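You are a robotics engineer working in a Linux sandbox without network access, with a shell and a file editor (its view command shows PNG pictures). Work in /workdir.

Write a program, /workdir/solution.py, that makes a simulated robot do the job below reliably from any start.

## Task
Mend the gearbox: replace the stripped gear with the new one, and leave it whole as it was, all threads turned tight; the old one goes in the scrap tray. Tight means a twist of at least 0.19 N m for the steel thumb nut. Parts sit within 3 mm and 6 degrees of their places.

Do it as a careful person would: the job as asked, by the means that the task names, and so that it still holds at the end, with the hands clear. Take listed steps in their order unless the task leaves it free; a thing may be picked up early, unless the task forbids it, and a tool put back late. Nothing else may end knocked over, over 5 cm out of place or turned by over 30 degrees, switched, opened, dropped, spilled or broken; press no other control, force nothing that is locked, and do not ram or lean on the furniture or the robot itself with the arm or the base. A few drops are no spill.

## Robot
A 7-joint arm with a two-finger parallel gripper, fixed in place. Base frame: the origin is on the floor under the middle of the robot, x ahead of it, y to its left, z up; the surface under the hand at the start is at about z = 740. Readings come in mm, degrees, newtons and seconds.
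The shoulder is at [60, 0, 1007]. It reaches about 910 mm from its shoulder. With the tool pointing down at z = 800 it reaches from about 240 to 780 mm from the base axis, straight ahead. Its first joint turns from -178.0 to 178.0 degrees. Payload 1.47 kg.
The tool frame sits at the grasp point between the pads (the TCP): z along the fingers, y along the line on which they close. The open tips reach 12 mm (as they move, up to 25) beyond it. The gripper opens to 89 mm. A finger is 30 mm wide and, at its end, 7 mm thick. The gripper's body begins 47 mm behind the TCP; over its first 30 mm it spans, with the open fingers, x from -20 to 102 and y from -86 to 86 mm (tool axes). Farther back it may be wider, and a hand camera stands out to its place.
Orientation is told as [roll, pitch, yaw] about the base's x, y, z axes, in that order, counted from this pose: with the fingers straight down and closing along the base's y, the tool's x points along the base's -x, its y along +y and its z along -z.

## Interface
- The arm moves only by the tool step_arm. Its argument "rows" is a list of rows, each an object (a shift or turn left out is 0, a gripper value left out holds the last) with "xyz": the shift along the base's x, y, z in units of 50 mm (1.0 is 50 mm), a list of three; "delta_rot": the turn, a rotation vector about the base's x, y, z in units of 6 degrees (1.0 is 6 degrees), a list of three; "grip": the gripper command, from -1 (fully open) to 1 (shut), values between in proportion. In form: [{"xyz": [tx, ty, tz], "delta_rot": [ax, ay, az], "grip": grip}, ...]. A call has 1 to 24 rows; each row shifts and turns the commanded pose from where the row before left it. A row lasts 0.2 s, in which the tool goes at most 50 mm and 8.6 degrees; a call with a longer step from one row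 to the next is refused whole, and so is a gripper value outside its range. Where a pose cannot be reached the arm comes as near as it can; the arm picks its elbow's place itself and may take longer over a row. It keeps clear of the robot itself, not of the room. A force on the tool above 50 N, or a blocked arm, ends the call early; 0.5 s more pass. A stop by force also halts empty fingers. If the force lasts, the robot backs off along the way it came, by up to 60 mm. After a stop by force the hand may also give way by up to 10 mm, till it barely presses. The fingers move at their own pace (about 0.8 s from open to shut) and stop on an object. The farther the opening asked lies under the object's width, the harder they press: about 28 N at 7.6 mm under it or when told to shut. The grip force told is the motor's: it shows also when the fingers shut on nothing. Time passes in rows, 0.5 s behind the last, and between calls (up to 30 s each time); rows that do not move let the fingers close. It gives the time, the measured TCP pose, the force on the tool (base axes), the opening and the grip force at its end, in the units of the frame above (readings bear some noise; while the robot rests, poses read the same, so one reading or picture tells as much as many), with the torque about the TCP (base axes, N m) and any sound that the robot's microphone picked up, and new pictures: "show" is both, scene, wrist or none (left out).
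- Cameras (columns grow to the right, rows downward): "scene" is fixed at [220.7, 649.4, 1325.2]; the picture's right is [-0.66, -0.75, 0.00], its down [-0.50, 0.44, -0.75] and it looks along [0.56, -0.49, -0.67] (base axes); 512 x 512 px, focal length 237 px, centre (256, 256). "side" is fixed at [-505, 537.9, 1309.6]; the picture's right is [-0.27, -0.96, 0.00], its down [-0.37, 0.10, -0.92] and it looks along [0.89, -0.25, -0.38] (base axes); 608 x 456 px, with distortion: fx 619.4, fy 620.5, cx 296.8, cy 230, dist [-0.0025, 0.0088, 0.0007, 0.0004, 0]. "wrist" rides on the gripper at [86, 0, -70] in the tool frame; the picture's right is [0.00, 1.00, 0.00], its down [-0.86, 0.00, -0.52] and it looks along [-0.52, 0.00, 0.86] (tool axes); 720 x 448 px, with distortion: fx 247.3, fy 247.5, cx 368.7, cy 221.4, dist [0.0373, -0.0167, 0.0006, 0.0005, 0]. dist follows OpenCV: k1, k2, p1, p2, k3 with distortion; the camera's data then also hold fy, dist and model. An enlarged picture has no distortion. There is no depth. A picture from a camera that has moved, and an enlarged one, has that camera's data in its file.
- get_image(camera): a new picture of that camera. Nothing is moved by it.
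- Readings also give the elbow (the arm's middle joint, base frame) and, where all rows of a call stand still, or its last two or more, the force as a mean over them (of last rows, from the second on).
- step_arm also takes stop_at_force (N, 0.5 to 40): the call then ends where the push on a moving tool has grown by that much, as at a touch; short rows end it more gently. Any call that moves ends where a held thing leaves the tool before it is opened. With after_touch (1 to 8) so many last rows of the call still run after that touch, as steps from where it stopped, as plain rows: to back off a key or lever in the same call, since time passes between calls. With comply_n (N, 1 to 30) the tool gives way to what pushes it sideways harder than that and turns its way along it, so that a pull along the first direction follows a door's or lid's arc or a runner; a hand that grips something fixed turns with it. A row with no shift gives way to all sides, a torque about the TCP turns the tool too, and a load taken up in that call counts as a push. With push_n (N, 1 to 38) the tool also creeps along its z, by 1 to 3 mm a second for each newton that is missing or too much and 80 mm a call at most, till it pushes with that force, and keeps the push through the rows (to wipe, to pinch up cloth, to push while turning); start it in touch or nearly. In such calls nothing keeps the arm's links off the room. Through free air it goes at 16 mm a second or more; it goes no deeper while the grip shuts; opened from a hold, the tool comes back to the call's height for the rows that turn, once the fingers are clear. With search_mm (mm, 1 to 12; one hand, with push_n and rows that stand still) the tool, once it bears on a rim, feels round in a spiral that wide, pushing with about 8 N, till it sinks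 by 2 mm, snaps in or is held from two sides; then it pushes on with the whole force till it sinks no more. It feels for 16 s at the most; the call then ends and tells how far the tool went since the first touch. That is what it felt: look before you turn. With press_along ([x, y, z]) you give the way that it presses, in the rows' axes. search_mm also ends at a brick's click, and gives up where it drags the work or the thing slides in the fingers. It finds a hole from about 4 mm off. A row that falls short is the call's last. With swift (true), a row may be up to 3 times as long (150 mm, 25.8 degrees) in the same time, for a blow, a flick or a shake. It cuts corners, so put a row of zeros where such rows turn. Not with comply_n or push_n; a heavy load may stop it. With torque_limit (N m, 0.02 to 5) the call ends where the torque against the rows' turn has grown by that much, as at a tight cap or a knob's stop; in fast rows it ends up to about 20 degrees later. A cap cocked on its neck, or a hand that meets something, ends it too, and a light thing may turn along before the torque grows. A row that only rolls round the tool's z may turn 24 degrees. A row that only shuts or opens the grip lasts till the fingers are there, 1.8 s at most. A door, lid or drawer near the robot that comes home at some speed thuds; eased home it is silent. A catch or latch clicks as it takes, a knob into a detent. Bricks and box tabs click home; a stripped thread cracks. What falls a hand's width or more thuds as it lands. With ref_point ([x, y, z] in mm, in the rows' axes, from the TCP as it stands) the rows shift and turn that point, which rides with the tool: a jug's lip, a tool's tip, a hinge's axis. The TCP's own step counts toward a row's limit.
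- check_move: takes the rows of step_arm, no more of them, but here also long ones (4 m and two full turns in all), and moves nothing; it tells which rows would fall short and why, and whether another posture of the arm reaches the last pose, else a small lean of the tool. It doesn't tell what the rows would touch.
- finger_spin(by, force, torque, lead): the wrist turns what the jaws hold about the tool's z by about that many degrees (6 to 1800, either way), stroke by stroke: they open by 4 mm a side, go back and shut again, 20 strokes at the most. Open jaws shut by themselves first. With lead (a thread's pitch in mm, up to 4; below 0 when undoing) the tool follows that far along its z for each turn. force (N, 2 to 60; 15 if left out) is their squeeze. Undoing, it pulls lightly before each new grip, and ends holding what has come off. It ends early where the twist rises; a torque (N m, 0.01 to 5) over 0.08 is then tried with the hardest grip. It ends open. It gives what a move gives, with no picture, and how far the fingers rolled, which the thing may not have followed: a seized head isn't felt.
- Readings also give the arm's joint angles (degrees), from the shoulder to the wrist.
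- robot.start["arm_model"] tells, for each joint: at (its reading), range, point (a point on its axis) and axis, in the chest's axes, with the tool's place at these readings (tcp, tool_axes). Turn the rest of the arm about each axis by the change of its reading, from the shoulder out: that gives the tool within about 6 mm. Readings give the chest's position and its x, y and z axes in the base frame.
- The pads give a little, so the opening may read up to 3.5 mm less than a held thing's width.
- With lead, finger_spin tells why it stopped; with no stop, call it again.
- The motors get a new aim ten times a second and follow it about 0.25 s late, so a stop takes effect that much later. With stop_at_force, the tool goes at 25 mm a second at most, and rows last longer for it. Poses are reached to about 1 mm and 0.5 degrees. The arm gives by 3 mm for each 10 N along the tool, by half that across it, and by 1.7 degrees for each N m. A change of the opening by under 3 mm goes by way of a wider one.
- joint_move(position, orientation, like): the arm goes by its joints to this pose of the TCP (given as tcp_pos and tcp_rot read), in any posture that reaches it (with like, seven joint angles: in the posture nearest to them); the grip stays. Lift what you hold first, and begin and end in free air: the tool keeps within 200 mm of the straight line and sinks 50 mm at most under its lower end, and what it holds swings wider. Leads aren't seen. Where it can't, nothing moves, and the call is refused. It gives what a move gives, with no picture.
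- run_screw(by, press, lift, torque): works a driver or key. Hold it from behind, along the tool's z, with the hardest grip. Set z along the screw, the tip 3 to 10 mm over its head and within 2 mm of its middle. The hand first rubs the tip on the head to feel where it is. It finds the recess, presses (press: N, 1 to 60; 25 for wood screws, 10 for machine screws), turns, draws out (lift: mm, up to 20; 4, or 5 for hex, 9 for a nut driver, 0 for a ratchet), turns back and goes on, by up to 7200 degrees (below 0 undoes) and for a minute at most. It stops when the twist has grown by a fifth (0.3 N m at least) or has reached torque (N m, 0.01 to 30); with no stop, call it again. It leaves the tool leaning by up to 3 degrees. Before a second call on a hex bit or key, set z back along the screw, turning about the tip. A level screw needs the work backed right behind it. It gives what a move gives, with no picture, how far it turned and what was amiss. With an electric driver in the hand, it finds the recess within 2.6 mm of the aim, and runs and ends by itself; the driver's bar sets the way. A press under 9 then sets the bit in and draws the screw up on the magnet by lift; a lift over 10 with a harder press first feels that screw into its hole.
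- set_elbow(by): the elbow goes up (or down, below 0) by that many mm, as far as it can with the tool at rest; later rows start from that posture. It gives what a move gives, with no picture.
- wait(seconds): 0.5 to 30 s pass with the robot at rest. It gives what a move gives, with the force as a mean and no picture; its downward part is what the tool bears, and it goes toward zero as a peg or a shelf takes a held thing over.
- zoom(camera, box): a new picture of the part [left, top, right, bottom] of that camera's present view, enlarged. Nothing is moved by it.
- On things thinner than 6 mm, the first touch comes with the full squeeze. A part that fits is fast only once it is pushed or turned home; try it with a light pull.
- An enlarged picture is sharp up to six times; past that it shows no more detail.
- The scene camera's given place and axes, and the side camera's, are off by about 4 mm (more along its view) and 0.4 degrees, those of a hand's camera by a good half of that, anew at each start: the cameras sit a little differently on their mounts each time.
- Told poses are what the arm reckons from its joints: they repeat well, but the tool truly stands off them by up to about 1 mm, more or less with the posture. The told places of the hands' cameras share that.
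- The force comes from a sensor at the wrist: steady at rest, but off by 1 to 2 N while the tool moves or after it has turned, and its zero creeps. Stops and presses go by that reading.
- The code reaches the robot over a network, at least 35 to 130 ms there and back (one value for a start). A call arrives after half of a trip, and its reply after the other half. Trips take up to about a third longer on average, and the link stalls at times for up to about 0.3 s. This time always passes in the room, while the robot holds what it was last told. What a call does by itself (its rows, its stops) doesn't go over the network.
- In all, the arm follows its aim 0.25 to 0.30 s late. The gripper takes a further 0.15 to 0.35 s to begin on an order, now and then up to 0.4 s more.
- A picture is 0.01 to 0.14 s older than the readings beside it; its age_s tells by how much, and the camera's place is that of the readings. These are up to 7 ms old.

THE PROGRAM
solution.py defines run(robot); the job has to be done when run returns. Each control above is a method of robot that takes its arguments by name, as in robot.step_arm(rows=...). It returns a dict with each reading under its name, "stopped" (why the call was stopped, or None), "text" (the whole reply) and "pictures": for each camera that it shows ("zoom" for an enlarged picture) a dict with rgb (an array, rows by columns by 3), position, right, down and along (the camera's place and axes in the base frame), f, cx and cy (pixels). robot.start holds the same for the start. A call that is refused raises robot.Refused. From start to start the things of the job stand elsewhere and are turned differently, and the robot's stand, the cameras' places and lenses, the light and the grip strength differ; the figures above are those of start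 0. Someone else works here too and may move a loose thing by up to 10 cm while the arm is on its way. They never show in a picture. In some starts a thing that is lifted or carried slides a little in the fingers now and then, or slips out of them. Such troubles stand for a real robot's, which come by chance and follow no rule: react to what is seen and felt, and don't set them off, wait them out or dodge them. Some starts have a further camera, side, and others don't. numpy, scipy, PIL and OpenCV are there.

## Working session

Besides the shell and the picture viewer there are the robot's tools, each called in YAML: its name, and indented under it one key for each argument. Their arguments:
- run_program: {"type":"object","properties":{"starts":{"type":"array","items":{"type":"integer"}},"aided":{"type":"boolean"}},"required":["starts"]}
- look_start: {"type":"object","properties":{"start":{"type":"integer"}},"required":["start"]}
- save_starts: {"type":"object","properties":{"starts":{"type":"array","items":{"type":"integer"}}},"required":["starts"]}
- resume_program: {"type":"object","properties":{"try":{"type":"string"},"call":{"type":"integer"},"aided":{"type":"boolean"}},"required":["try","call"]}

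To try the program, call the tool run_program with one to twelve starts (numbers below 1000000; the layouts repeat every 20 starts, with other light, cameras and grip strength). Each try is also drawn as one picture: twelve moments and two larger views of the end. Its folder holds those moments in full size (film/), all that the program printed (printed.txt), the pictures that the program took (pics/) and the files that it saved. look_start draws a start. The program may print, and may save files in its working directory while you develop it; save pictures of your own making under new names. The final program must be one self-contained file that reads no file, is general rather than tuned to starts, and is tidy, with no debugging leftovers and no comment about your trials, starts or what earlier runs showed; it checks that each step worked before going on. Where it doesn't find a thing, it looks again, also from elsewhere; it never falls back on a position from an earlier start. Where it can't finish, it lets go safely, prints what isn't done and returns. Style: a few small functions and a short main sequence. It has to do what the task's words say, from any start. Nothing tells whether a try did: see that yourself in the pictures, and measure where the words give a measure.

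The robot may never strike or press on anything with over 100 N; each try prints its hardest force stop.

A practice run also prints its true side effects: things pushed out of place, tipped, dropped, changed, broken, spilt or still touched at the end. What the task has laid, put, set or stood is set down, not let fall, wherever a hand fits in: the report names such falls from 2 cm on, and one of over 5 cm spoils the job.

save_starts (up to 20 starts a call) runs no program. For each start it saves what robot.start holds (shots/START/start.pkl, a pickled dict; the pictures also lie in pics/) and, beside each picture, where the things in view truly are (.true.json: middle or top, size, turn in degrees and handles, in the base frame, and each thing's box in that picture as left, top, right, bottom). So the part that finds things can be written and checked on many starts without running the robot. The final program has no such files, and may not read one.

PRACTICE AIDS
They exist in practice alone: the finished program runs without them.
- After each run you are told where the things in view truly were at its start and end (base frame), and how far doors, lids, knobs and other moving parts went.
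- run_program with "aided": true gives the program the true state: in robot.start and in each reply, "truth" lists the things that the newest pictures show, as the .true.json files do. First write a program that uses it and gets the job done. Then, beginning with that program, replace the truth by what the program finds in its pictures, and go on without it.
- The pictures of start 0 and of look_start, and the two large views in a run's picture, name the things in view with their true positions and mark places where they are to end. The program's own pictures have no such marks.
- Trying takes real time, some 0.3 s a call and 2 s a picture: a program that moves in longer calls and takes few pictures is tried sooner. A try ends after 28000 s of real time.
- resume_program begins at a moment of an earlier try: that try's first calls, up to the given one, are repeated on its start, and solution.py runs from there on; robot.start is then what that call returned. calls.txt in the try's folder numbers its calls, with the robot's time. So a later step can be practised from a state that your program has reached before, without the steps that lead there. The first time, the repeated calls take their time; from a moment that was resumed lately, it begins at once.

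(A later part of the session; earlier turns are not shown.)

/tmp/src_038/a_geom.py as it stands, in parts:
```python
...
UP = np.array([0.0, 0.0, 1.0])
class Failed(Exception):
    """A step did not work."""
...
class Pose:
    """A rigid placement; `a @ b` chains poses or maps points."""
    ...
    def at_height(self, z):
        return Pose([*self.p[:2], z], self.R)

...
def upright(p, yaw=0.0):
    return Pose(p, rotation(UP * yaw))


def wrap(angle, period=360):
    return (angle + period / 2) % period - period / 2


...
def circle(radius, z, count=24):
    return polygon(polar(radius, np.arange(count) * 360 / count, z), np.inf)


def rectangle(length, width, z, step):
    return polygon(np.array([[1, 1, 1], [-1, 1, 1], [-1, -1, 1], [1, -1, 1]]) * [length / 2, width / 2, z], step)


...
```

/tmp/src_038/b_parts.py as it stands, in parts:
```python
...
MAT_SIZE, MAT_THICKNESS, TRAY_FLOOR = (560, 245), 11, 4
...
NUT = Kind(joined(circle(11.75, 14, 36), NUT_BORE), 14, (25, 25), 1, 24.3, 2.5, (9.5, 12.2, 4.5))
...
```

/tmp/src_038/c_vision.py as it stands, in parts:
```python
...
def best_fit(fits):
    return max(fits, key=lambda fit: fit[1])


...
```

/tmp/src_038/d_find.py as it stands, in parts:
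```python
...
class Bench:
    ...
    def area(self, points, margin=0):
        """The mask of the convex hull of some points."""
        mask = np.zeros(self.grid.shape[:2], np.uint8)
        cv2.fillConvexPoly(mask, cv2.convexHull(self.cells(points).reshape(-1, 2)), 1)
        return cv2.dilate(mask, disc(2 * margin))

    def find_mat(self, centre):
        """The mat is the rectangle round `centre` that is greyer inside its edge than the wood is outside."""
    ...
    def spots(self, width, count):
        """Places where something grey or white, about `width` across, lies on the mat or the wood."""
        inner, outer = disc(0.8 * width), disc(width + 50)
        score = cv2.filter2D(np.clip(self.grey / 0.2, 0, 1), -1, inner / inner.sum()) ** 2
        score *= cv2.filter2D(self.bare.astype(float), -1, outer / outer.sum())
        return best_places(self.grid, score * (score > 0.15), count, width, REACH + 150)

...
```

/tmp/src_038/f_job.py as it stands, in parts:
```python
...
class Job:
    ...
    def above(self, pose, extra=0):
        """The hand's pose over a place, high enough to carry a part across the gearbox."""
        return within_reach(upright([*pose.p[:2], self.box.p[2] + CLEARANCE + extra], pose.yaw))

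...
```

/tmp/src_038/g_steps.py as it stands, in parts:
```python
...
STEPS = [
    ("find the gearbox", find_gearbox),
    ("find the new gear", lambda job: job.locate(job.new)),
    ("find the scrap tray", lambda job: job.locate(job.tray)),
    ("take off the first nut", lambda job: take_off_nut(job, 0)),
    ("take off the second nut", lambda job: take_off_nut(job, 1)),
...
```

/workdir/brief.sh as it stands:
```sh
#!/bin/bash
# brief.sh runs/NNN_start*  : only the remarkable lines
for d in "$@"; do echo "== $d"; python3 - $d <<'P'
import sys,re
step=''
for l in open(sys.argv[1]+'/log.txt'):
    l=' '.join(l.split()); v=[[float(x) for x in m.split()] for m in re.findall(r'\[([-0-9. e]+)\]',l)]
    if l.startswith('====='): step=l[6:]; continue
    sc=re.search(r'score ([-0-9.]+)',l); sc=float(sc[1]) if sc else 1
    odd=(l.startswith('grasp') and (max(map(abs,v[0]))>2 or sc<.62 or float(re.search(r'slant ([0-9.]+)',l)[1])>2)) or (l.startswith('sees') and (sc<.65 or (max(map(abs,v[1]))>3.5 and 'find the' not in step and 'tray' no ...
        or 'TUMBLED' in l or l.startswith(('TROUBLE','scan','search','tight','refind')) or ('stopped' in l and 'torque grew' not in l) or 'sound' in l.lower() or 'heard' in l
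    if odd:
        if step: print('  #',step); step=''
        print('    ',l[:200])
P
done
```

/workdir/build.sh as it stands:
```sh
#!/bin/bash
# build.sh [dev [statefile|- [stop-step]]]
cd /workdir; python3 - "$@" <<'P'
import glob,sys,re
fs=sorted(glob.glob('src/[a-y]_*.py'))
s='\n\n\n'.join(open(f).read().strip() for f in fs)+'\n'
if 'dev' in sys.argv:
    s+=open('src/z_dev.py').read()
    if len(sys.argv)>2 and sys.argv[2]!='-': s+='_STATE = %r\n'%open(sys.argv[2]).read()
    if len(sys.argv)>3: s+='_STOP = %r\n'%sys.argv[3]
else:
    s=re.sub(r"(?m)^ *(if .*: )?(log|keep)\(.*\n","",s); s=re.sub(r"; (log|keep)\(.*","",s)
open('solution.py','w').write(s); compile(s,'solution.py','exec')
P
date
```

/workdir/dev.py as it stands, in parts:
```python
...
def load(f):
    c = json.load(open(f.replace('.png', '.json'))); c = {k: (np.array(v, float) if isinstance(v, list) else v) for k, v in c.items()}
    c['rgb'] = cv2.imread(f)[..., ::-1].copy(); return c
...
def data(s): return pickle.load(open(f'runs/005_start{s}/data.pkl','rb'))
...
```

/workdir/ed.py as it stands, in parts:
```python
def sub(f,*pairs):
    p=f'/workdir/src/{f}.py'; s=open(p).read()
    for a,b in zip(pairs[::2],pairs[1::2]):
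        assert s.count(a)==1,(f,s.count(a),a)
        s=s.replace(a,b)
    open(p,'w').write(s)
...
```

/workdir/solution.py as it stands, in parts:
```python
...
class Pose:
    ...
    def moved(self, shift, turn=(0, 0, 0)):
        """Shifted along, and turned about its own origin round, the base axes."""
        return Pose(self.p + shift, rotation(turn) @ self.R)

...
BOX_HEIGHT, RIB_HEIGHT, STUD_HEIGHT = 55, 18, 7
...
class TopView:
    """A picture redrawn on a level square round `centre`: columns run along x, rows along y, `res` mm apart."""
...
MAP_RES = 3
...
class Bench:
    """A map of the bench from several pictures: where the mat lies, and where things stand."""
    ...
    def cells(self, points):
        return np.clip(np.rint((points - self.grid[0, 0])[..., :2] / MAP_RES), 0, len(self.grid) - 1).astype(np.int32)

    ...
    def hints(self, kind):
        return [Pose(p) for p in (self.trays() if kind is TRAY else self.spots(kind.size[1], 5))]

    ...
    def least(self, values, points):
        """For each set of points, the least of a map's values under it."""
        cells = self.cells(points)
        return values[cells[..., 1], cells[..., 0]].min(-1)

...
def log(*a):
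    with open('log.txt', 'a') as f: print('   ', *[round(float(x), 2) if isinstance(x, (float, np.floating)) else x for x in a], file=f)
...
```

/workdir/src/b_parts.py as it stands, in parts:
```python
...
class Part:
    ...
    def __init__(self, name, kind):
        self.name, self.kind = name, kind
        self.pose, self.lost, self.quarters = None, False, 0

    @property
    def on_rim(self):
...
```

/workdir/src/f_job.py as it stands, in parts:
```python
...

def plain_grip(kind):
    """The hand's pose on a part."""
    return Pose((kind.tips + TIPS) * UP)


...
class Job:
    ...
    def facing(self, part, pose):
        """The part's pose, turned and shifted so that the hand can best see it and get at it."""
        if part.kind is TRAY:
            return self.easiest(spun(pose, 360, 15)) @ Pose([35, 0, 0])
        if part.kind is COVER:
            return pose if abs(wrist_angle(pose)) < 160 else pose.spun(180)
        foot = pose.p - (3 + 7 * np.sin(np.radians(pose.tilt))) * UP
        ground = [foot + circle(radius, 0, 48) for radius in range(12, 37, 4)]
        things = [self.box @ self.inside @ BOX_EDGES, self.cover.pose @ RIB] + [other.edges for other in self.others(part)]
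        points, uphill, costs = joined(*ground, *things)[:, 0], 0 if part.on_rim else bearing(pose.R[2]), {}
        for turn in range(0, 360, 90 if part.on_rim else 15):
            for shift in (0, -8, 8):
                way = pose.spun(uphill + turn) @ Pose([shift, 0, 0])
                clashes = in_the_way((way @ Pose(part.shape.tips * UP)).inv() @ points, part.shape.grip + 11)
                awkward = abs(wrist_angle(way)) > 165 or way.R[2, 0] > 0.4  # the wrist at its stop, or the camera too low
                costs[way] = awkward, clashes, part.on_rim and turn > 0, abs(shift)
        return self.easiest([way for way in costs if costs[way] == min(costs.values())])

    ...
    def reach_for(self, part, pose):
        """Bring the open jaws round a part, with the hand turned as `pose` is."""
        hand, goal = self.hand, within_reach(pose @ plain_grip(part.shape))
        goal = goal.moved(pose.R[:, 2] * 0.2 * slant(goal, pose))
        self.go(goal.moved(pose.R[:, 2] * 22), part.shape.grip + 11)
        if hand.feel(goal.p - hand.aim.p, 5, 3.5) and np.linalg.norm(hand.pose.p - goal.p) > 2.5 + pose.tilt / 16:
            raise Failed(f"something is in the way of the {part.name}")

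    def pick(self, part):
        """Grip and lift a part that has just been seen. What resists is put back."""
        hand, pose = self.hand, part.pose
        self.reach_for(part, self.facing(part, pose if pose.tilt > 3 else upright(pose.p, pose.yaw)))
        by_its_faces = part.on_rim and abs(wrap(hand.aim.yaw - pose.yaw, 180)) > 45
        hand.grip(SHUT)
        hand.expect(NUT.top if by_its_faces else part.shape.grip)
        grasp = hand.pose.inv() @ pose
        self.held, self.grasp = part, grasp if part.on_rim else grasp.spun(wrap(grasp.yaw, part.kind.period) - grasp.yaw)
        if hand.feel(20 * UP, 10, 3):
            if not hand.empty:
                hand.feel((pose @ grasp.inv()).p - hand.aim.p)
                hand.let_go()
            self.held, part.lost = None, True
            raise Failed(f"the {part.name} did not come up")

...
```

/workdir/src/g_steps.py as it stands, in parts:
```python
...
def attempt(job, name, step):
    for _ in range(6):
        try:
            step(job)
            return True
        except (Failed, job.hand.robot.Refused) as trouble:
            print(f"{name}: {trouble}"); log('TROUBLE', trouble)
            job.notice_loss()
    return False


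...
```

View /tmp/m136.png

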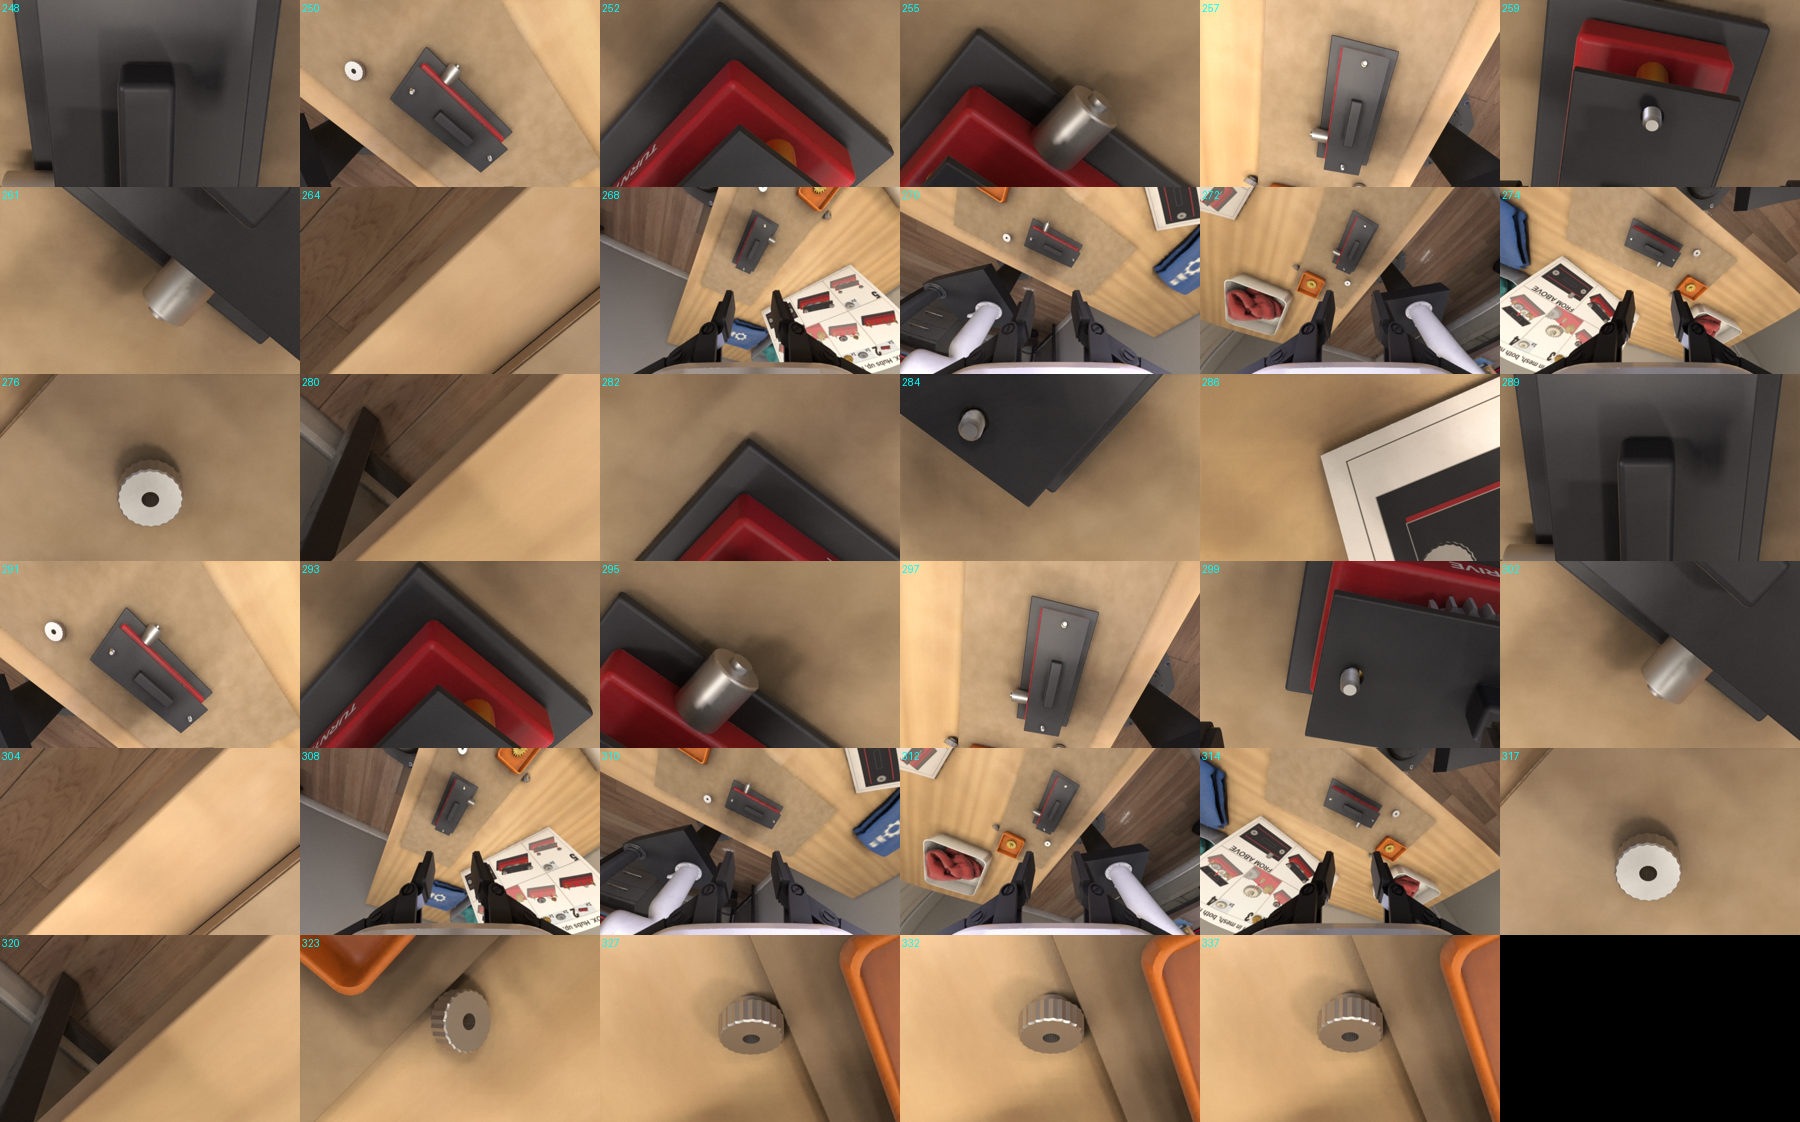

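```bash
cd /workdir && cat src/d_find.py
```

```text
# ---------------------------------------------------------------- the bench as a whole

BENCH = 750
SHOULDER = np.array([60.0, 0.0, 1007.0])
REACH = 715
MAP_RES = 3
CAMERA_PRINT = np.array([[-105, 0, 0], [-85, 20, 0], [-85, -20, 0], [-50, 0, 0], [0, 55, 0], [0, -55, 0]])


def disc(diameter):
    return cv2.getStructuringElement(cv2.MORPH_ELLIPSE, (int(diameter / MAP_RES) | 1,) * 2)


def smoothed(image, mm):
    return cv2.GaussianBlur(image.astype(np.float32), (0, 0), mm / MAP_RES)


def stands_out(image, size):
    """How much a map exceeds its surroundings in patches narrower than `size`."""
    return cv2.morphologyEx(image.astype(np.float32), cv2.MORPH_TOPHAT, disc(size))


def logs(view):
    return np.moveaxis(np.log(cv2.GaussianBlur(view.rgb, (0, 0), 0.8) + 15), 2, 0)


def best_places(grid, score, count, spacing, reach):
    score = np.where(np.linalg.norm((grid - SHOULDER)[..., :2], axis=2) < reach, score, 0)
    places = []
    while len(places) < count and score.max() > 0:
        places.append(grid.reshape(-1, 3)[score.argmax()])
        score[np.linalg.norm(grid - places[-1], axis=2) < spacing] = 0
    return places


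def gearbox_hints(pictures):
    """Places where the pictures show a dark grey or red thing of the gearbox's size on a brown ground."""
    views = [TopView(picture, [*SHOULDER[:2], BENCH + 40], 780, MAP_RES) for picture in pictures]
    score = 0
    for view in views:
        r, g, b = logs(view)
        dark = np.minimum(stands_out(-g, 170), 2 * stands_out(b - g, 170))
        score = score + smoothed(np.minimum(dark, 0.6) * (b - r < 0.3) * view.seen, 25)
    return best_places(views[0].grid, score / (1 + sum(view.seen for view in views)), 3, 200, REACH)


def small_things(picture, near):
    """Places round `near` where a picture has edges that run every way."""
    view = TopView(picture, near.p + 10 * UP, 150, 1)
    field = view.directions(1.0)
    strength, alike, shown = (cv2.GaussianBlur(x, (0, 0), 8) for x in (np.linalg.norm(field, axis=2), field, 1.0 * view.seen))
    score = (strength - np.linalg.norm(alike, axis=2)) / np.maximum(shown, 0.5)
    return [Pose(place - 10 * UP) for place in best_places(view.grid, score * (score > 0.42), 7, 35, REACH + 150)]


class Bench:
    """A map of the bench from several pictures: where the mat lies, and where things stand."""

    def __init__(self, pictures, centre):
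        views = [TopView(picture, centre, 480, MAP_RES) for picture in pictures]
        self.grid, self.z = views[0].grid, centre[2]
        colours = np.ma.median(np.ma.array([logs(v) for v in views], mask=[[v.seen == 0] * 3 for v in views]), 0)
        ring = abs(np.linalg.norm(self.grid - centre, axis=2) - 120) < 20
        r, g, b = (colours - np.ma.median(colours[:, ring], 1)[:, None, None]).filled(0)
        self.grey, self.orange = b - r, np.minimum((r - b) / 2, g - b)
        taken = (self.grey > 0.13) | (self.orange > 0.14) | (r - g > 0.2) | colours.mask[0]
        self.taken = cv2.morphologyEx(taken.astype(np.uint8), cv2.MORPH_CLOSE, disc(12))
        self.bare = (self.taken == 0) & (g > -0.35)
        self.mat = self.find_mat(centre)
        self.open_air = self.clearance(cv2.morphologyEx(self.taken * (self.mat == 0), cv2.MORPH_OPEN, disc(55)))

    def cells(self, points):
        return np.clip(np.rint((points - self.grid[0, 0])[..., :2] / MAP_RES), 0, len(self.grid) - 1).astype(np.int32)

    def area(self, points, margin=0):
        """The mask of the convex hull of some points."""
        mask = np.zeros(self.grid.shape[:2], np.uint8)
        cv2.fillConvexPoly(mask, cv2.convexHull(self.cells(points).reshape(-1, 2)), 1)
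        return cv2.dilate(mask, disc(2 * margin))

    def find_mat(self, centre):
        """The mat is the rectangle round `centre` that is greyer inside its edge than the wood is outside."""
        grey = np.clip(self.grey, -0.3, 0.03)
        step = np.clip(grey - smoothed(grey, 9), -0.03, 0.03) * cv2.erode(self.bare.astype(np.uint8), disc(15))
        fits = []
        for yaw in np.arange(0, 180, 1.5):
            shape = self.area(upright(centre, yaw) @ rectangle(*MAT_SIZE, 0, np.inf))
            score = cv2.filter2D(step.astype(np.float32), -1, shape - smoothed(shape, 6)) * cv2.erode(shape, disc(70))
            fits.append((score.max(), upright(self.grid.reshape(-1, 3)[score.argmax()], yaw)))
        return self.area(max(fits, key=lambda fit: fit[0])[1] @ rectangle(*MAT_SIZE, 0, np.inf))

    def spots(self, width, count):
        """Places where something grey or white, about `width` across, lies on the mat or the wood."""
        inner, outer = disc(0.8 * width), disc(width + 50)
        score = cv2.filter2D(np.clip(self.grey / 0.2, 0, 1), -1, inner / inner.sum()) ** 2
        score *= cv2.filter2D(self.bare.astype(float), -1, outer / outer.sum())
        return best_places(self.grid, score * (score > 0.15), count, width, REACH + 150)

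    def trays(self):
        """The middles of orange patches of about the tray's size."""
        mask = cv2.morphologyEx((self.orange > 0.14).astype(np.uint8), cv2.MORPH_CLOSE, disc(50))
        _, _, stats, middles = cv2.connectedComponentsWithStats(cv2.morphologyEx(mask, cv2.MORPH_OPEN, disc(60)))
        sizes = abs(np.log(stats[:, cv2.CC_STAT_AREA] * MAP_RES ** 2 / np.prod(TRAY.size)))
        return [self.grid[0, 0] + [*middles[i] * MAP_RES, 0] for i in sizes.argsort()[:3] if sizes[i] < 1]

    def hints(self, kind):
        return [Pose(p) for p in (self.trays() if kind is TRAY else self.spots(kind.size[1], 5))]

    def clearance(self, blocked):
        """A map of the distance from the blocked cells, negative inside of them."""
        outside, inside = (cv2.distanceTransform(mask.astype(np.uint8), cv2.DIST_L2, 5) for mask in (blocked == 0, blocked > 0))
        return (outside - inside) * MAP_RES

    def least(self, values, points):
        """For each set of points, the least of a map's values under it."""
        cells = self.cells(points)
        return values[cells[..., 1], cells[..., 0]].min(-1)

    def ease(self, pose, wrist):
        """How well a pose suits the hand: clear of tall things, in reach, and near to its present wrist angle."""
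        angle, sideways = wrist_angle(pose), turn_between(Pose(), pose.inv() @ within_reach(pose))[0]
        return (min(self.least(self.open_air, pose @ CAMERA_PRINT), 30) - 0.03 * abs(angle - wrist)
                - 3 * max(abs(angle) - 150, 0) - abs(sideways) - 60 * pose.R[2, 0])

    def free_place(self, size, start, parts):
        """A pose for the hand, near its pose `start`, to lay down a part of this size on the mat, clear of other parts."""
        blocked = self.taken | (self.mat == 0)
        for part in parts:
            blocked |= self.area(part.pose @ part.kind.outline)
        clear = self.clearance(blocked)
        footprint = np.concatenate([rectangle(size[0] + 5, width, 0, 14)[:, 0] for width in (20, 60)])
        places = self.grid[::3, ::3][self.mat[::3, ::3] > 0]
        radius = np.linalg.norm((places - SHOULDER)[:, :2], axis=1)
        effort = 0.03 * np.linalg.norm((places - start.p)[:, :2], axis=1) + 0.3 * abs(radius - np.clip(radius, 300, 660))
        options = []
        for turn in range(-90, 91, 10):
            R = rotation(UP * (start.yaw + turn))
            wrist = wrap(azimuth(places) - 180 - start.yaw - turn)
            room = self.least(clear, places[:, None] + footprint @ R.T)
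            score = (np.minimum(room, 25) + 3 * np.minimum(room, 6) - effort - 0.02 * abs(turn) - np.maximum(abs(wrist) - 145, 0)
                     + 0.4 * np.minimum(self.least(self.open_air, places[:, None] + CAMERA_PRINT @ R.T), 30))
            options.append((Pose(places[score.argmax()], R), score.max()))
        log('place', best_fit(options)[0].p, best_fit(options)[1])
        return best_fit(options)[0]
```

run_program:
  starts: [136]

```text
start 136: the program ran to its end; ended at 586 s after 288 calls; force stops 0; side effects: none; picture: runs/040_start136/film.png
truly, at the start (base frame, mm): gearbox housing middle [462.0, 248.0, 784.0], turned -40.0 degrees; brass pinion middle [425.0, 271.0, 796.0], turned -40.0 degrees; large gear middle [484.0, 222.0, 796.0], turned -40.0 degrees; new gear middle [462.0, 407.0, 759.0], turned -159.0 degrees; gear cover middle [458.0, 243.0, 815.0], turned -40.0 degrees; steel thumb nut middle [405.0, 287.0, 817.0], turned -40.0 degrees; steel thumb nut middle [511.0, 199.0, 817.0], turned -40.0 degrees; stripped gear middle [450.0, 251.0, 796.0], turned -40.0 degrees; scrap top [347.0, 449.0, 755.0], turned -44.0 degrees; scrap tray middle [347.0, 449.0, 765.0], turned -44.0 degrees; brown work mat middle [455.0, 266.0, 745.0], turned -44.0 degrees
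truly, at the end (base frame, mm): gearbox housing middle [461.0, 246.0, 784.0], turned -40.0 degrees; brass pinion middle [423.0, 270.0, 796.0], turned -40.0 degrees; large gear middle [482.0, 220.0, 796.0], turned -40.0 degrees; gear cover middle [457.0, 242.0, 815.0], turned -40.0 degrees; steel thumb nut middle [404.0, 286.0, 817.0], turned 121.0 degrees; steel thumb nut middle [510.0, 197.0, 817.0], turned -88.0 degrees; stripped gear middle [347.0, 452.0, 763.0], turned -9.0 degrees; scrap top [347.0, 449.0, 755.0], turned -44.0 degrees; brown work mat middle [455.0, 267.0, 745.0], turned -44.0 degrees; scrap tray middle [347.0, 449.0, 765.0], turned -44.0 degrees; gearbox leaflet middle [793.0, 436.0, 873.0], turned -65.0 degrees
fit the cover: the grip has missed
Thumb nut 1 is tightened to 0.33 N m.
Thumb nut 2 is tightened to 0.31 N m.
The gearbox is mended.
```

```bash
cd /workdir && sed -n '40,200p' src/z_dev.py; ./brief.sh runs/040_start136 | cut -c1-160 | tail -50
```

```text
    if name == _STOP: raise _Stop
    return _attempt(job, name, step)
class _Stop(Exception): pass
_STOP = None
_run = run
def run(robot):
    global Job, STEPS
    spy = _Spy(robot)
    try:
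        if _STATE:
            u = _pk.Unpickler(_io.BytesIO(_zl.decompress(_b64.b64decode(_STATE)))); u.persistent_load = lambda n: spy if n == 'robot' else globals()[n]
            job, name, spy.n = u.load()
            STEPS = STEPS[[s[0] for s in STEPS].index(name):]
            Job.__init__ = lambda self, robot: self.__dict__.update(job.__dict__)
        _run(spy)
    except _Stop: pass
    finally: _pk.dump(_K, open('data.pkl', 'wb'))
== runs/040_start136
  # take off the cover after call 86
     grasp cover [ 0.36 -0.29 -4.26] slant 0.08 score 0.86
  # fit the new gear after call 122
     137 t287 448.6 251.1 823.2 | 0.0 -0.2 134.5 F -0.2 0.5 -0.3 Mz 0.0 w 14.0 28 q7 83 push_n=6 search=3 the tool went since the first touch: [-0.7, -0.4, -16.
     search
  # fit the cover after call 141
     TROUBLE the grip has missed
     sees cover [642.66 141.79 751.57] [42.36 45.46 0.97] tilt 1.44 score 0.91
  # tighten the first nut after call 184
     tight 0.33 peak 0.33 steps 21 idle -0.02
  # tighten the second nut after call 251
     tight 0.31 peak 0.37 steps 5 idle -0.03
```

```bash
cd /workdir && python3 - <<'P'
from ed import *
sub('d_find',"""        self.mat = self.find_mat(centre)
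""","""        self.mat_edge = self.find_mat(centre) @ rectangle(*MAT_SIZE, 0, 3)
        self.mat = self.area(self.mat_edge)
""","""        return self.area(max(fits, key=lambda fit: fit[0])[1] @ rectangle(*MAT_SIZE, 0, np.inf))""","""        return best_fit(fits)[0]""",
"fits.append((score.max(), upright(self.grid.reshape(-1, 3)[score.argmax()], yaw)))","fits.append((upright(self.grid.reshape(-1, 3)[score.argmax()], yaw), score.max()))",
"self.spots(kind.size[1], 5)","self.spots(kind.size[1], 8)")
sub('b_parts',"""        self.pose, self.lost, self.quarters = None, False, 0
""","""        self.pose, self.lost, self.quarters = None, False, 0
        self.balks = []  # the hand's yaws at which something has been in the way of it
""")
sub('f_job',"""                costs[way] = awkward, clashes, part.on_rim and turn > 0, abs(shift)
""","""                balked = sum(abs(wrap(way.yaw - yaw, 180)) < 35 for yaw in part.balks)
                costs[way] = awkward, balked, clashes, part.on_rim and turn > 0, abs(shift)
""","""        foot = pose.p - (3 + 7 * np.sin(np.radians(pose.tilt))) * UP
        ground = [foot + circle(radius, 0, 48) for radius in range(12, 37, 4)]
""","""        ground = [footing(pose) @ circle(radius, -3, 48) for radius in range(12, 37, 4)] + [self.bench.mat_edge]
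""","""def plain_grip(kind):""",'''def footing(pose):
    """The level pose on the ground under a wheel, which may be leaning."""
    return upright(pose.p - 7 * np.sin(np.radians(pose.tilt)) * UP, pose.yaw)


def plain_grip(kind):''',"""            raise Failed(f"something is in the way of the {part.name}")
""","""            part.balks.append(pose.yaw)
            raise Failed(f"something is in the way of the {part.name}")
        part.balks.clear()
""","""        hand, pose = self.hand, part.pose
        self.reach_for""","""        hand, pose = self.hand, part.pose
        if part.balks and part.kind is NUT:
            pose = footing(Pose(pose @ (NUT.waists[0] * UP), pose.R).at_height(pose.p[2]))
        self.reach_for""",'''"""Grip and lift a part that has just been seen. What resists is put back."""''','''"""Grip and lift a part that has just been seen, a nut that is hemmed in from straight above. What resists is put back."""''')
sub('g_steps',"for _ in range(6):\n        try:","for _ in range(10):\n        try:")
sub('z_dev',"            STEPS = STEPS[","            _patch(job, robot)\n            STEPS = STEPS[","_STOP = None\n","_STOP = None\ndef _patch(job, robot): pass\n")
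P
grep -n "def best_fit" -A3 src/*.py; grep -n "def at_height" -A3 src/a_geom.py; grep -n "def rectangle" -A10 src/a_geom.py; grep -n "=====" runs/040_start136/log.txt; awk 'length>130' src/[a-y]*.py | grep -v "log(\|keep("
```

```text
src/c_vision.py:137:def best_fit(fits):
src/c_vision.py-138-    return max(fits, key=lambda fit: fit[1])
src/c_vision.py-139-
src/c_vision.py-140-
45:    def at_height(self, z):
46-        return Pose([*self.p[:2], z], self.R)
47-
48-    @property
110:def rectangle(length, width, z, step):
111-    return polygon(np.array([[1, 1, 1], [-1, 1, 1], [-1, -1, 1], [1, -1, 1]]) * [length / 2, width / 2, z], step)
112-
113-
114-def toothed(count, profile, z, step):
115-    """A wheel's rim from the (radius, angle) corners of one tooth."""
116-    return polygon(np.array([polar(r, a + i * 360 / count, z) for i in range(count) for r, a in profile]), step)
1:    ===== find the gearbox after call 0
15:    ===== find the new gear after call 20
18:    ===== find the scrap tray after call 22
21:    ===== take off the first nut after call 24
56:    ===== take off the second nut after call 55
91:    ===== take off the cover after call 86
111:    ===== lay the stripped gear in the scrap tray after call 102
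134:    ===== fit the new gear after call 122
158:    ===== fit the cover after call 141
188:    ===== start the first nut after call 167
211:    ===== tighten the first nut after call 184
276:    ===== start the second nut after call 234
299:    ===== tighten the second nut after call 251
```

```bash
cd /workdir && python3 - <<'P'
import json
for n in (248,337): print(json.load(open(f'runs/039_start136/pics/{n}_zoom.json'))['position'])
P
cat > /tmp/patch136.py <<'P'
def _patch(job, robot):
    h = job.hand; h.now = robot.start; h.aim = h.pose
    job.box = job.cover.pose = job.box.moved([1, 2, 0])
    job.nuts[1].pose = upright([319, 303, job.bench.z], 0)
    job.nuts[0].pose, job.nuts[0].lost = upright([*h.pose.p[:2], job.bench.z], h.pose.yaw), True
    job.bench.mat_edge = job.bench.find_mat(job.box @ (-BOX_HEIGHT * UP)) @ rectangle(*MAT_SIZE, 0, 3)
    log('mat', job.bench.mat_edge.mean((0, 1)))
P
./build.sh dev runs/040_start136/state_167.txt "tighten the first nut"; cat /tmp/patch136.py >> solution.py
```

```text
[525.6, 187.4, 942.3]
[446.3, 436.0, 941.7]
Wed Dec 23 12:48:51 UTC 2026
```

resume_program:
  try: "039_start136"
  call: 208

```text
start 136: the program crashed; ended at 429 s after 0 calls; force stops 0; side effects: none; picture: runs/041_start136/film.png
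truly, at the start (base frame, mm): gearbox housing middle [462.0, 248.0, 784.0], turned -40.0 degrees; brass pinion middle [425.0, 271.0, 796.0], turned -40.0 degrees; large gear middle [484.0, 222.0, 796.0], turned -40.0 degrees; new gear middle [462.0, 407.0, 759.0], turned -159.0 degrees; gear cover middle [458.0, 243.0, 815.0], turned -40.0 degrees; steel thumb nut middle [405.0, 287.0, 817.0], turned -40.0 degrees; steel thumb nut middle [511.0, 199.0, 817.0], turned -40.0 degrees; stripped gear middle [450.0, 251.0, 796.0], turned -40.0 degrees; scrap top [347.0, 449.0, 755.0], turned -44.0 degrees; scrap tray middle [347.0, 449.0, 765.0], turned -44.0 degrees; brown work mat middle [455.0, 266.0, 745.0], turned -44.0 degrees
truly, at the end (base frame, mm): gearbox housing middle [462.0, 248.0, 784.0], turned -40.0 degrees; brass pinion middle [425.0, 272.0, 796.0], turned -40.0 degrees; large gear middle [484.0, 222.0, 796.0], turned -40.0 degrees; gear cover middle [458.0, 244.0, 815.0], turned -40.0 degrees; steel thumb nut middle [319.0, 303.0, 758.0], turned 92.0 degrees; steel thumb nut middle [429.0, 480.0, 750.0], turned -126.0 degrees; stripped gear middle [347.0, 450.0, 763.0], turned -9.0 degrees; scrap top [347.0, 449.0, 755.0], turned -44.0 degrees; brown work mat middle [455.0, 267.0, 745.0], turned -44.0 degrees; scrap tray middle [347.0, 449.0, 765.0], turned -44.0 degrees; gearbox leaflet middle [793.0, 436.0, 873.0], turned -65.0 degrees
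Traceback (most recent call last):
  File "solution.py", line 1492, in run
    _run(spy)
    ~~~~^^^^^
  File "solution.py", line 1431, in run
    if attempt(job, name, step):
       ~~~~~~~^^^^^^^^^^^^^^^^^
  File "solution.py", line 1477, in attempt
    return _attempt(job, name, step)
  File "solution.py", line 1408, in attempt
    step(job)
    ~~~~^^^^^
  File "solution.py", line 1398, in <lambda>
    ("start the first nut", lambda job: start_nut(job, 0)),
                                        ~~~~~~~~~^^^^^^^^
  File "solution.py", line 1329, in start_nut
    job.put_on_mat(nut)
    ~~~~~~~~~~~~~~^^^^^
  File "solution.py", line 1127, in put_on_mat
    self.locate(part)
    ~~~~~~~~~~~^^^^^^
  File "solution.py", line 989, in locate
    self.hover(self.facing(part, guess) @ Pose(70 * UP))
               ~~~~~~~~~~~^^^^^^^^^^^^^
  File "solution.py", line 934, in facing
    balked = sum(abs(wrap(way.yaw - yaw, 180)) < 35 for yaw in part.balks)
                                                               ^^^^^^^^^^
AttributeError: 'Part' object has no attribute 'balks'
```

```bash
cd /workdir && echo "    for p in (*job.nuts, job.cover, job.old, job.new, job.tray): p.balks = []" >> /tmp/patch136.py; ./build.sh dev runs/040_start136/state_167.txt "tighten the first nut"; cat /tmp/patch136.py >> solution.py
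```

```text
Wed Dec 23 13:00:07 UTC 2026
```

resume_program:
  try: "039_start136"
  call: 208

```text
start 136: the program ran to its end; ended at 726 s after 110 calls; force stops 0; side effects: none; picture: runs/042_start136/film.png
truly, at the start (base frame, mm): gearbox housing middle [462.0, 248.0, 784.0], turned -40.0 degrees; brass pinion middle [425.0, 271.0, 796.0], turned -40.0 degrees; large gear middle [484.0, 222.0, 796.0], turned -40.0 degrees; new gear middle [462.0, 407.0, 759.0], turned -159.0 degrees; gear cover middle [458.0, 243.0, 815.0], turned -40.0 degrees; steel thumb nut middle [405.0, 287.0, 817.0], turned -40.0 degrees; steel thumb nut middle [511.0, 199.0, 817.0], turned -40.0 degrees; stripped gear middle [450.0, 251.0, 796.0], turned -40.0 degrees; scrap top [347.0, 449.0, 755.0], turned -44.0 degrees; scrap tray middle [347.0, 449.0, 765.0], turned -44.0 degrees; brown work mat middle [455.0, 266.0, 745.0], turned -44.0 degrees
truly, at the end (base frame, mm): gearbox housing middle [462.0, 248.0, 784.0], turned -40.0 degrees; brass pinion middle [425.0, 272.0, 796.0], turned -40.0 degrees; large gear middle [484.0, 222.0, 796.0], turned -40.0 degrees; new gear middle [450.0, 251.0, 796.0], turned 86.0 degrees; gear cover middle [458.0, 244.0, 815.0], turned -40.0 degrees; steel thumb nut middle [319.0, 303.0, 758.0], turned 92.0 degrees; steel thumb nut middle [429.0, 480.0, 750.0], turned -126.0 degrees; stripped gear middle [347.0, 450.0, 763.0], turned -9.0 degrees; scrap top [347.0, 449.0, 755.0], turned -44.0 degrees; gearbox leaflet middle [841.0, 458.0, 873.0], turned -54.0 degrees; teal t-shirt middle [1127.0, 227.0, 779.0], its own corners (two of the hem, then the upper outer ends) [[1066.0, 251.0, 745.0],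 [1135.0, 249.0, 745.0], [1194.0, 143.0, 745.0], [1116.0, 181.0, 745.0]], the middle of its top edge [1125.0, 203.0, 823.0], 17% lying open; folded blue t-shirt middle [953.0, 65.0, 771.0], turned -44.0 degrees
start the first nut: something is in the way of the thumb nut
start the first nut: something is in the way of the thumb nut
start the first nut: a move was cut short
start the first nut: a move was cut short
start the first nut: a move was cut short
start the first nut: a move was cut short
start the first nut: a move was cut short
start the first nut: a move was cut short
start the first nut: a move was cut short
start the first nut: a move was cut short
Not done: start the first nut; tighten the first nut; start the second nut; tighten the second nut
```

```bash
cd /workdir && d=$(ls -d runs/*_start136 | tail -1); head -1 $d/log.txt; grep -c sees $d/log.txt; sed 's/  */ /g' $d/log.txt | grep -v "^ off\|^ scan" | cut -c1-150 | tail -70
```

```text
    mat [455.48 261.02 750.6 ]
30
216 t573 817.3 222.9 871.9 | 4.4 18.1 -149.1 F 0.1 -0.2 -0.5 Mz 0.01 w 35.6 0 q7 -8
217 t576 824.0 224.0 808.3 | 4.5 19.3 -149.6 F -2.1 -0.5 3.7 Mz 0.03 w 35.6 0 q7 -8 stop_a=10
218 t577 824.2 224.1 806.3 | 4.5 19.3 -149.6 F 0.1 -0.4 0.0 Mz 0.02 w 35.6 0 q7 -8 stop_a=5 TOUCH
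 TROUBLE something is in the way of the thumb nut
219 t583 689.8 232.6 872.1 | -12.2 4.0 123.9 F 0.2 -0.3 0.3 Mz 0.01 w 60.5 0 q7 84
220 t584 822.6 224.0 872.0 | -20.2 4.3 118.4 F 0.1 -0.8 0.3 Mz 0.04 w 60.5 0 q7 81
 sees thumb nut [818.19 246.94 750.57] [-11.54 20.69 -0.03] tilt 0.66 score 0.32 TUMBLED
222 t593 689.1 232.6 940.9 | 14.8 6.1 -96.5 F 0.0 -0.3 -0.2 Mz 0.02 w 60.5 0 q7 -52
223 t595 820.9 224.1 980.1 | 22.1 12.2 -101.3 F 0.1 -0.5 -0.1 Mz 0.04 w 60.5 0 q7 -54
225 t597 832.4 254.3 870.2 | 22.0 12.8 -101.3 F 0.3 -0.6 0.0 Mz 0.07 w 60.5 0 q7 -51
 sees thumb nut [828.01 282.86 739.68] [-12.74 26.17 -10.92] tilt 0.76 score 0.48 TUMBLED
227 t606 617.0 285.0 870.1 | -14.9 -4.8 98.2 F 0.0 -0.5 -0.1 Mz 0.03 w 60.5 0 q7 118
228 t608 842.0 338.3 868.3 | -35.4 -14.4 94.7 F -0.7 -0.2 0.9 Mz -0.01 w 60.5 0 q7 119
 sees thumb nut [841.99 367.74 750.54] [-11.74 24.49 -0.06] tilt 0.38 score 0.2 TUMBLED
230 t614 836.6 246.3 870.6 | -24.7 -7.9 91.4 F 0.2 -0.2 -0.5 Mz 0.02 w 60.5 0 q7 112
 sees thumb nut [870.14 244.7 750.68] [24.4 -4.55 0.08] tilt 0.05 score 0.33 TUMBLED
232 t619 856.0 303.8 868.5 | -35.8 -13.0 94.2 F 0.0 -0.4 -0.2 Mz 0.02 w 60.5 0 q7 116
 sees thumb nut [880.63 331.33 750.6 ] [12.9 22.08 0. ] tilt 0.04 score 0.21 TUMBLED
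234 t624 773.5 370.3 870.6 | -20.4 -10.5 91.7 F 0.0 -0.1 -0.2 Mz 0.01 w 60.5 0 q7 121
 sees thumb nut [794.12 375.72 739.56] [ 13.38 1.47 -11.04] tilt 0.27 score 0.3 TUMBLED
236 t629 827.7 369.5 868.7 | -34.8 -15.7 95.0 F -0.5 -0.9 0.4 Mz 0.05 w 60.5 1 q7 120
 sees thumb nut [843.75 393.27 757.51] [ 5.01 18.03 6.91] tilt 42.13 score 0.62 TUMBLEDTUMBLED
238 t638 622.4 292.9 870.2 | 12.0 8.7 -100.3 F -0.3 -0.3 0.1 Mz 0.02 w 60.5 0 q7 -37
239 t640 821.2 349.2 868.0 | 25.6 21.4 -103.0 F 0.2 -0.1 -0.5 Mz 0.03 w 60.5 0 q7 -39
 sees thumb nut [817.67 402.62 746.56] [-26.08 9.34 -10.95] tilt 0.05 score 0.36 TUMBLED
241 t650 649.5 189.6 871.9 | 0.3 -0.3 96.2 F 0.8 -0.2 -0.2 Mz 0.01 w 60.5 0 q7 107
242 t652 745.2 161.5 871.9 | 0.3 0.0 89.7 F 0.3 -0.1 -0.4 Mz 0.0 w 60.5 0 q7 106
 sees thumb nut [729.97 151.33 739.66] [-15.76 -9.92 -10.94] tilt 0.17 score 0.19 TUMBLED
244 t660 821.3 383.5 974.4 | -34.8 18.0 140.7 F 0.2 -0.5 -0.3 Mz 0.06 w 60.5 0 q7 64 out of reach, approached as far as the arm can: row 23 (row 23: t
245 t661 820.9 384.2 974.8 | -34.8 18.0 140.7 F 0.0 -0.6 -0.2 Mz 0.05 w 60.5 0 q7 64
 TROUBLE a move was cut short
246 t667 689.2 311.5 869.9 | 16.7 13.3 -101.1 F 0.2 -0.4 0.2 Mz 0.04 w 60.5 0 q7 -38
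247 t669 822.1 349.1 868.0 | 25.6 21.5 -102.5 F 0.1 -0.4 0.1 Mz 0.04 w 60.5 0 q7 -41
 sees thumb nut [819.96 401.98 757.49] [-23.79 8.7 -0.02] tilt 1.72 score 0.38 TUMBLED
249 t674 827.8 376.3 948.9 | 33.5 19.8 -90.8 F -0.1 -0.6 -0.2 Mz 0.06 w 60.5 0 q7 -53 out of reach, approached as far as the arm can: row 4 (row 4: th
250 t675 827.8 376.3 948.7 | 33.4 19.8 -90.8 F 0.0 -0.5 -0.2 Mz 0.06 w 60.5 0 q7 -53
 TROUBLE a move was cut short
251 t677 821.6 349.2 869.1 | 25.8 21.7 -102.7 F 0.1 -0.4 -0.1 Mz 0.05 w 60.5 0 q7 -42
 sees thumb nut [820.05 401.98 757.48] [-23.7 8.7 -0.03] tilt 1.77 score 0.39 TUMBLED
253 t682 827.8 376.8 950.2 | 33.4 20.0 -91.1 F -0.1 -0.7 -0.5 Mz 0.06 w 60.5 0 q7 -54 out of reach, approached as far as the arm can: row 4 (row 4: th
254 t683 827.8 376.9 950.5 | 33.4 20.1 -91.1 F 0.2 -0.9 -0.7 Mz 0.09 w 60.5 0 q7 -54
 TROUBLE a move was cut short
255 t685 820.9 349.5 868.2 | 25.5 21.4 -102.6 F 0.6 -0.4 -0.5 Mz 0.05 w 60.5 0 q7 -45
 sees thumb nut [818.15 402.98 746.62] [-25.6 9.7 -10.89] tilt 0.04 score 0.37 TUMBLED
257 t690 826.8 377.9 949.1 | 33.6 19.6 -90.5 F 0.1 -0.7 -0.2 Mz 0.08 w 60.5 0 q7 -56 out of reach, approached as far as the arm can: row 4 (row 4: the
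258 t690 826.9 377.6 949.0 | 33.6 19.7 -90.5 F 0.2 -0.9 -0.2 Mz 0.1 w 60.5 0 q7 -56
 TROUBLE a move was cut short
259 t692 821.4 349.5 868.7 | 25.6 21.4 -102.9 F 0.3 -0.4 -0.1 Mz 0.05 w 60.5 0 q7 -48
 sees thumb nut [818.32 402.42 746.52] [-25.42 9.14 -11. ] tilt 0.26 score 0.38 TUMBLED
261 t697 827.6 376.9 949.6 | 33.5 19.7 -91.0 F -0.1 -0.5 -0.4 Mz 0.06 w 60.5 0 q7 -57 out of reach, approached as far as the arm can: row 4 (row 4: th
262 t698 827.7 376.9 949.6 | 33.5 19.8 -91.1 F 0.0 -0.6 -0.3 Mz 0.07 w 60.5 0 q7 -57
 TROUBLE a move was cut short
263 t699 820.9 349.5 868.9 | 25.5 21.4 -102.8 F 0.4 -0.5 0.0 Mz 0.05 w 60.5 0 q7 -48
 sees thumb nut [818.2 415.63 757.63] [-25.55 22.35 0.12] tilt 0.93 score 0.37 TUMBLED
265 t705 827.4 377.2 949.8 | 33.5 19.6 -91.1 F 0.3 -0.9 -0.1 Mz 0.1 w 60.5 0 q7 -56 out of reach, approached as far as the arm can: row 4 (row 4: the 
266 t706 827.4 377.2 949.7 | 33.5 19.6 -91.1 F 0.3 -0.8 -0.3 Mz 0.09 w 60.5 0 q7 -56
 TROUBLE a move was cut short
267 t707 821.2 349.5 868.1 | 25.6 21.8 -102.4 F 0.1 -0.3 -0.1 Mz 0.04 w 60.5 0 q7 -49
 sees thumb nut [820.33 401.78 757.55] [-23.42 8.5 0.04] tilt 1.64 score 0.38 TUMBLED
269 t712 827.2 376.8 949.6 | 33.3 19.8 -90.7 F 0.4 -0.9 -0.3 Mz 0.12 w 60.5 0 q7 -57 out of reach, approached as far as the arm can: row 4 (row 4: the
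270 t713 827.2 376.7 949.6 | 33.3 19.8 -90.8 F 0.4 -1.0 -0.5 Mz 0.11 w 60.5 0 q7 -57
 TROUBLE a move was cut short
271 t714 821.9 349.6 868.6 | 25.8 21.6 -102.7 F 0.2 -0.8 -0.3 Mz 0.08 w 60.5 0 q7 -48
 sees thumb nut [817.63 402.75 746.6 ] [-26.11 9.48 -10.92] tilt 0.11 score 0.37 TUMBLED
273 t720 827.6 376.5 949.2 | 33.3 19.9 -91.0 F 0.1 -0.4 -0.3 Mz 0.05 w 60.5 0 q7 -57 out of reach, approached as far as the arm can: row 4 (row 4: the
274 t720 827.7 376.4 949.3 | 33.3 19.9 -91.1 F 0.0 -0.4 -0.2 Mz 0.05 w 60.5 0 q7 -57
 TROUBLE a move was cut short
275 t722 827.4 377.2 949.2 | 33.3 19.9 -91.1 F 0.1 -0.5 -0.3 Mz 0.05 w 70.3 0 q7 -57
276 t724 825.8 375.6 968.9 | 33.7 20.0 -90.6 F -0.3 0.4 -0.7 Mz -0.04 w 70.3 0 q7 -58 stop_a=8
277 t726 825.5 375.6 1065.5 | 43.1 23.9 -87.0 F -0.3 -0.1 0.1 Mz 0.0 w 70.3 0 q7 -57
```

```bash
cd /workdir && d=runs/042_start136; sed 's/  */ /g' $d/log.txt | grep "sees\|refind\|TROUBLE" | cut -c1-130 | head -22; cat > /tmp/load.py <<'P'
import pickle,sys,numpy as np
src=open('/workdir/solution.py').read()
exec(src)
def log(*a): pass
def keep(*a): pass
def revive(x):
    if isinstance(x,dict):
        if '_cls' in x:
            o=globals()[x['_cls']].__new__(globals()[x['_cls']]); o.__dict__.update({k:revive(v) for k,v in x.items() if k!='_cls'}); return o
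        return {k:revive(v) for k,v in x.items()}
    if isinstance(x,list): return [revive(v) for v in x]
    return x
def load(d): return revive(pickle.load(open(d+'/data.pkl','rb')))
P
python3 - <<'P'
exec(open('/tmp/load.py').read())
D=load('/workdir/runs/042_start136'); print({k:len(v) for k,v in D.items()})
pics,box=D['refind'][0]
b=Bench(pics,box@(-BOX_HEIGHT*UP))
views=[TopView(p,box@(-BOX_HEIGHT*UP),480,MAP_RES) for p in pics]
im=np.ma.median(np.ma.array([v.rgb for v in views],mask=[np.dstack([v.seen==0]*3) for v in views]),0).filled(0).astype(np.uint8)
m=np.dstack([b.taken*255,b.mat*120+b.bare*60,(b.open_air<0)*255]).astype(np.uint8)
o=np.hstack([cv2.resize(x,None,fx=2.4,fy=2.4,interpolation=cv2.INTER_NEAREST) for x in (im,m)])
for i,h in enumerate(b.hints(NUT)):
    c=(b.cells(h.p)*2.4).astype(int); print(i,h.p,b.least(b.open_air,h.p[None])); cv2.circle(o,tuple(map(int,c)),12,(0,255,255)); cv2.putText(o,str(i),(int(c[0])+12,int(c[1])),0,.5,(0,255,255))
cv2.imwrite('/tmp/map.png',o[...,::-1])
P
```

```text
 sees thumb nut [435.46 256.22 739.53] [-23.94 14.12 -11.07] tilt 2.23 score 0.44 TUMBLED
 sees thumb nut [379.67 283.64 752.25] [-13.58 4.79 1.65] tilt 2.06 score 0.3 
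 sees thumb nut [445.81 296.31 750.8 ] [-16.59 -15.79 0.2 ] tilt 0.61 score 0.4 TUMBLED
 sees thumb nut [530.46 211.13 812.51] [ 16.99 11.03 -11.09] tilt 0.9 score 0.45 TUMBLED
 sees thumb nut [454.89 299.89 750.68] [-7.51 -8.21 0.08] tilt 1.37 score 0.42 TUMBLED
 sees thumb nut [296.73 148.68 739.61] [-12.67 -13.42 -10.99] tilt 0.03 score 0.46 TUMBLED
 refind [-2.77 0.91 2.79] 0.1 0.82
 sees thumb nut [323.1 305.83 739.61] [ 13.4 2.88 -10.99] tilt 0.0 score 0.21 TUMBLED
 sees thumb nut [ 712.82 -238.43 749.78] [16.13 -4.37 -0.82] tilt 0.66 score 0.23 
 sees thumb nut [425.16 479.31 739.53] [ -4.54 -0.64 -11.07] tilt 21.13 score 0.55 
 sees thumb nut [430.6 478.99 744.96] [ 5.45 -0.31 5.43] tilt 27.06 score 0.3 TUMBLEDTUMBLED
 sees thumb nut [544.6 212.92 739.55] [ 0.91 -6.03 -11.05] tilt 0.14 score 0.27 TUMBLED
 sees thumb nut [519.03 169.06 735.57] [ 20.34 7.12 -15.03] tilt 37.22 score 0.36 
 sees thumb nut [808.84 219.64 750.43] [16.14 3.69 -0.17] tilt 5.5 score 0.71 TUMBLED
 TROUBLE something is in the way of the thumb nut
 sees thumb nut [829.73 226.25 750.49] [20.9 6.61 0.06] tilt 0.48 score 0.71 TUMBLED
 TROUBLE something is in the way of the thumb nut
 sees thumb nut [818.19 246.94 750.57] [-11.54 20.69 -0.03] tilt 0.66 score 0.32 TUMBLED
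 sees thumb nut [828.01 282.86 739.68] [-12.74 26.17 -10.92] tilt 0.76 score 0.48 TUMBLED
 sees thumb nut [841.99 367.74 750.54] [-11.74 24.49 -0.06] tilt 0.38 score 0.2 TUMBLED
 sees thumb nut [870.14 244.7 750.68] [24.4 -4.55 0.08] tilt 0.05 score 0.33 TUMBLED
 sees thumb nut [880.63 331.33 750.6 ] [12.9 22.08 0. ] tilt 0.04 score 0.21 TUMBLED
{'sees': 30, 'scan': 3, 'refind': 1}
0 [309.47 302.04 750.6 ] 136.14417
1 [ 696.47 -234.96  750.6 ] -3.0
2 [429.47 479.04 750.6 ] 145.64188
3 [543.47 218.04 750.6 ] 213.90234
4 [498.47 161.04 750.6 ] 214.7721
5 [795.47 215.04 750.6 ] -6.5906997
6 [627.47 575.04 750.6 ] -9.0
7 [372.47 269.04 750.6 ] 157.79074
```

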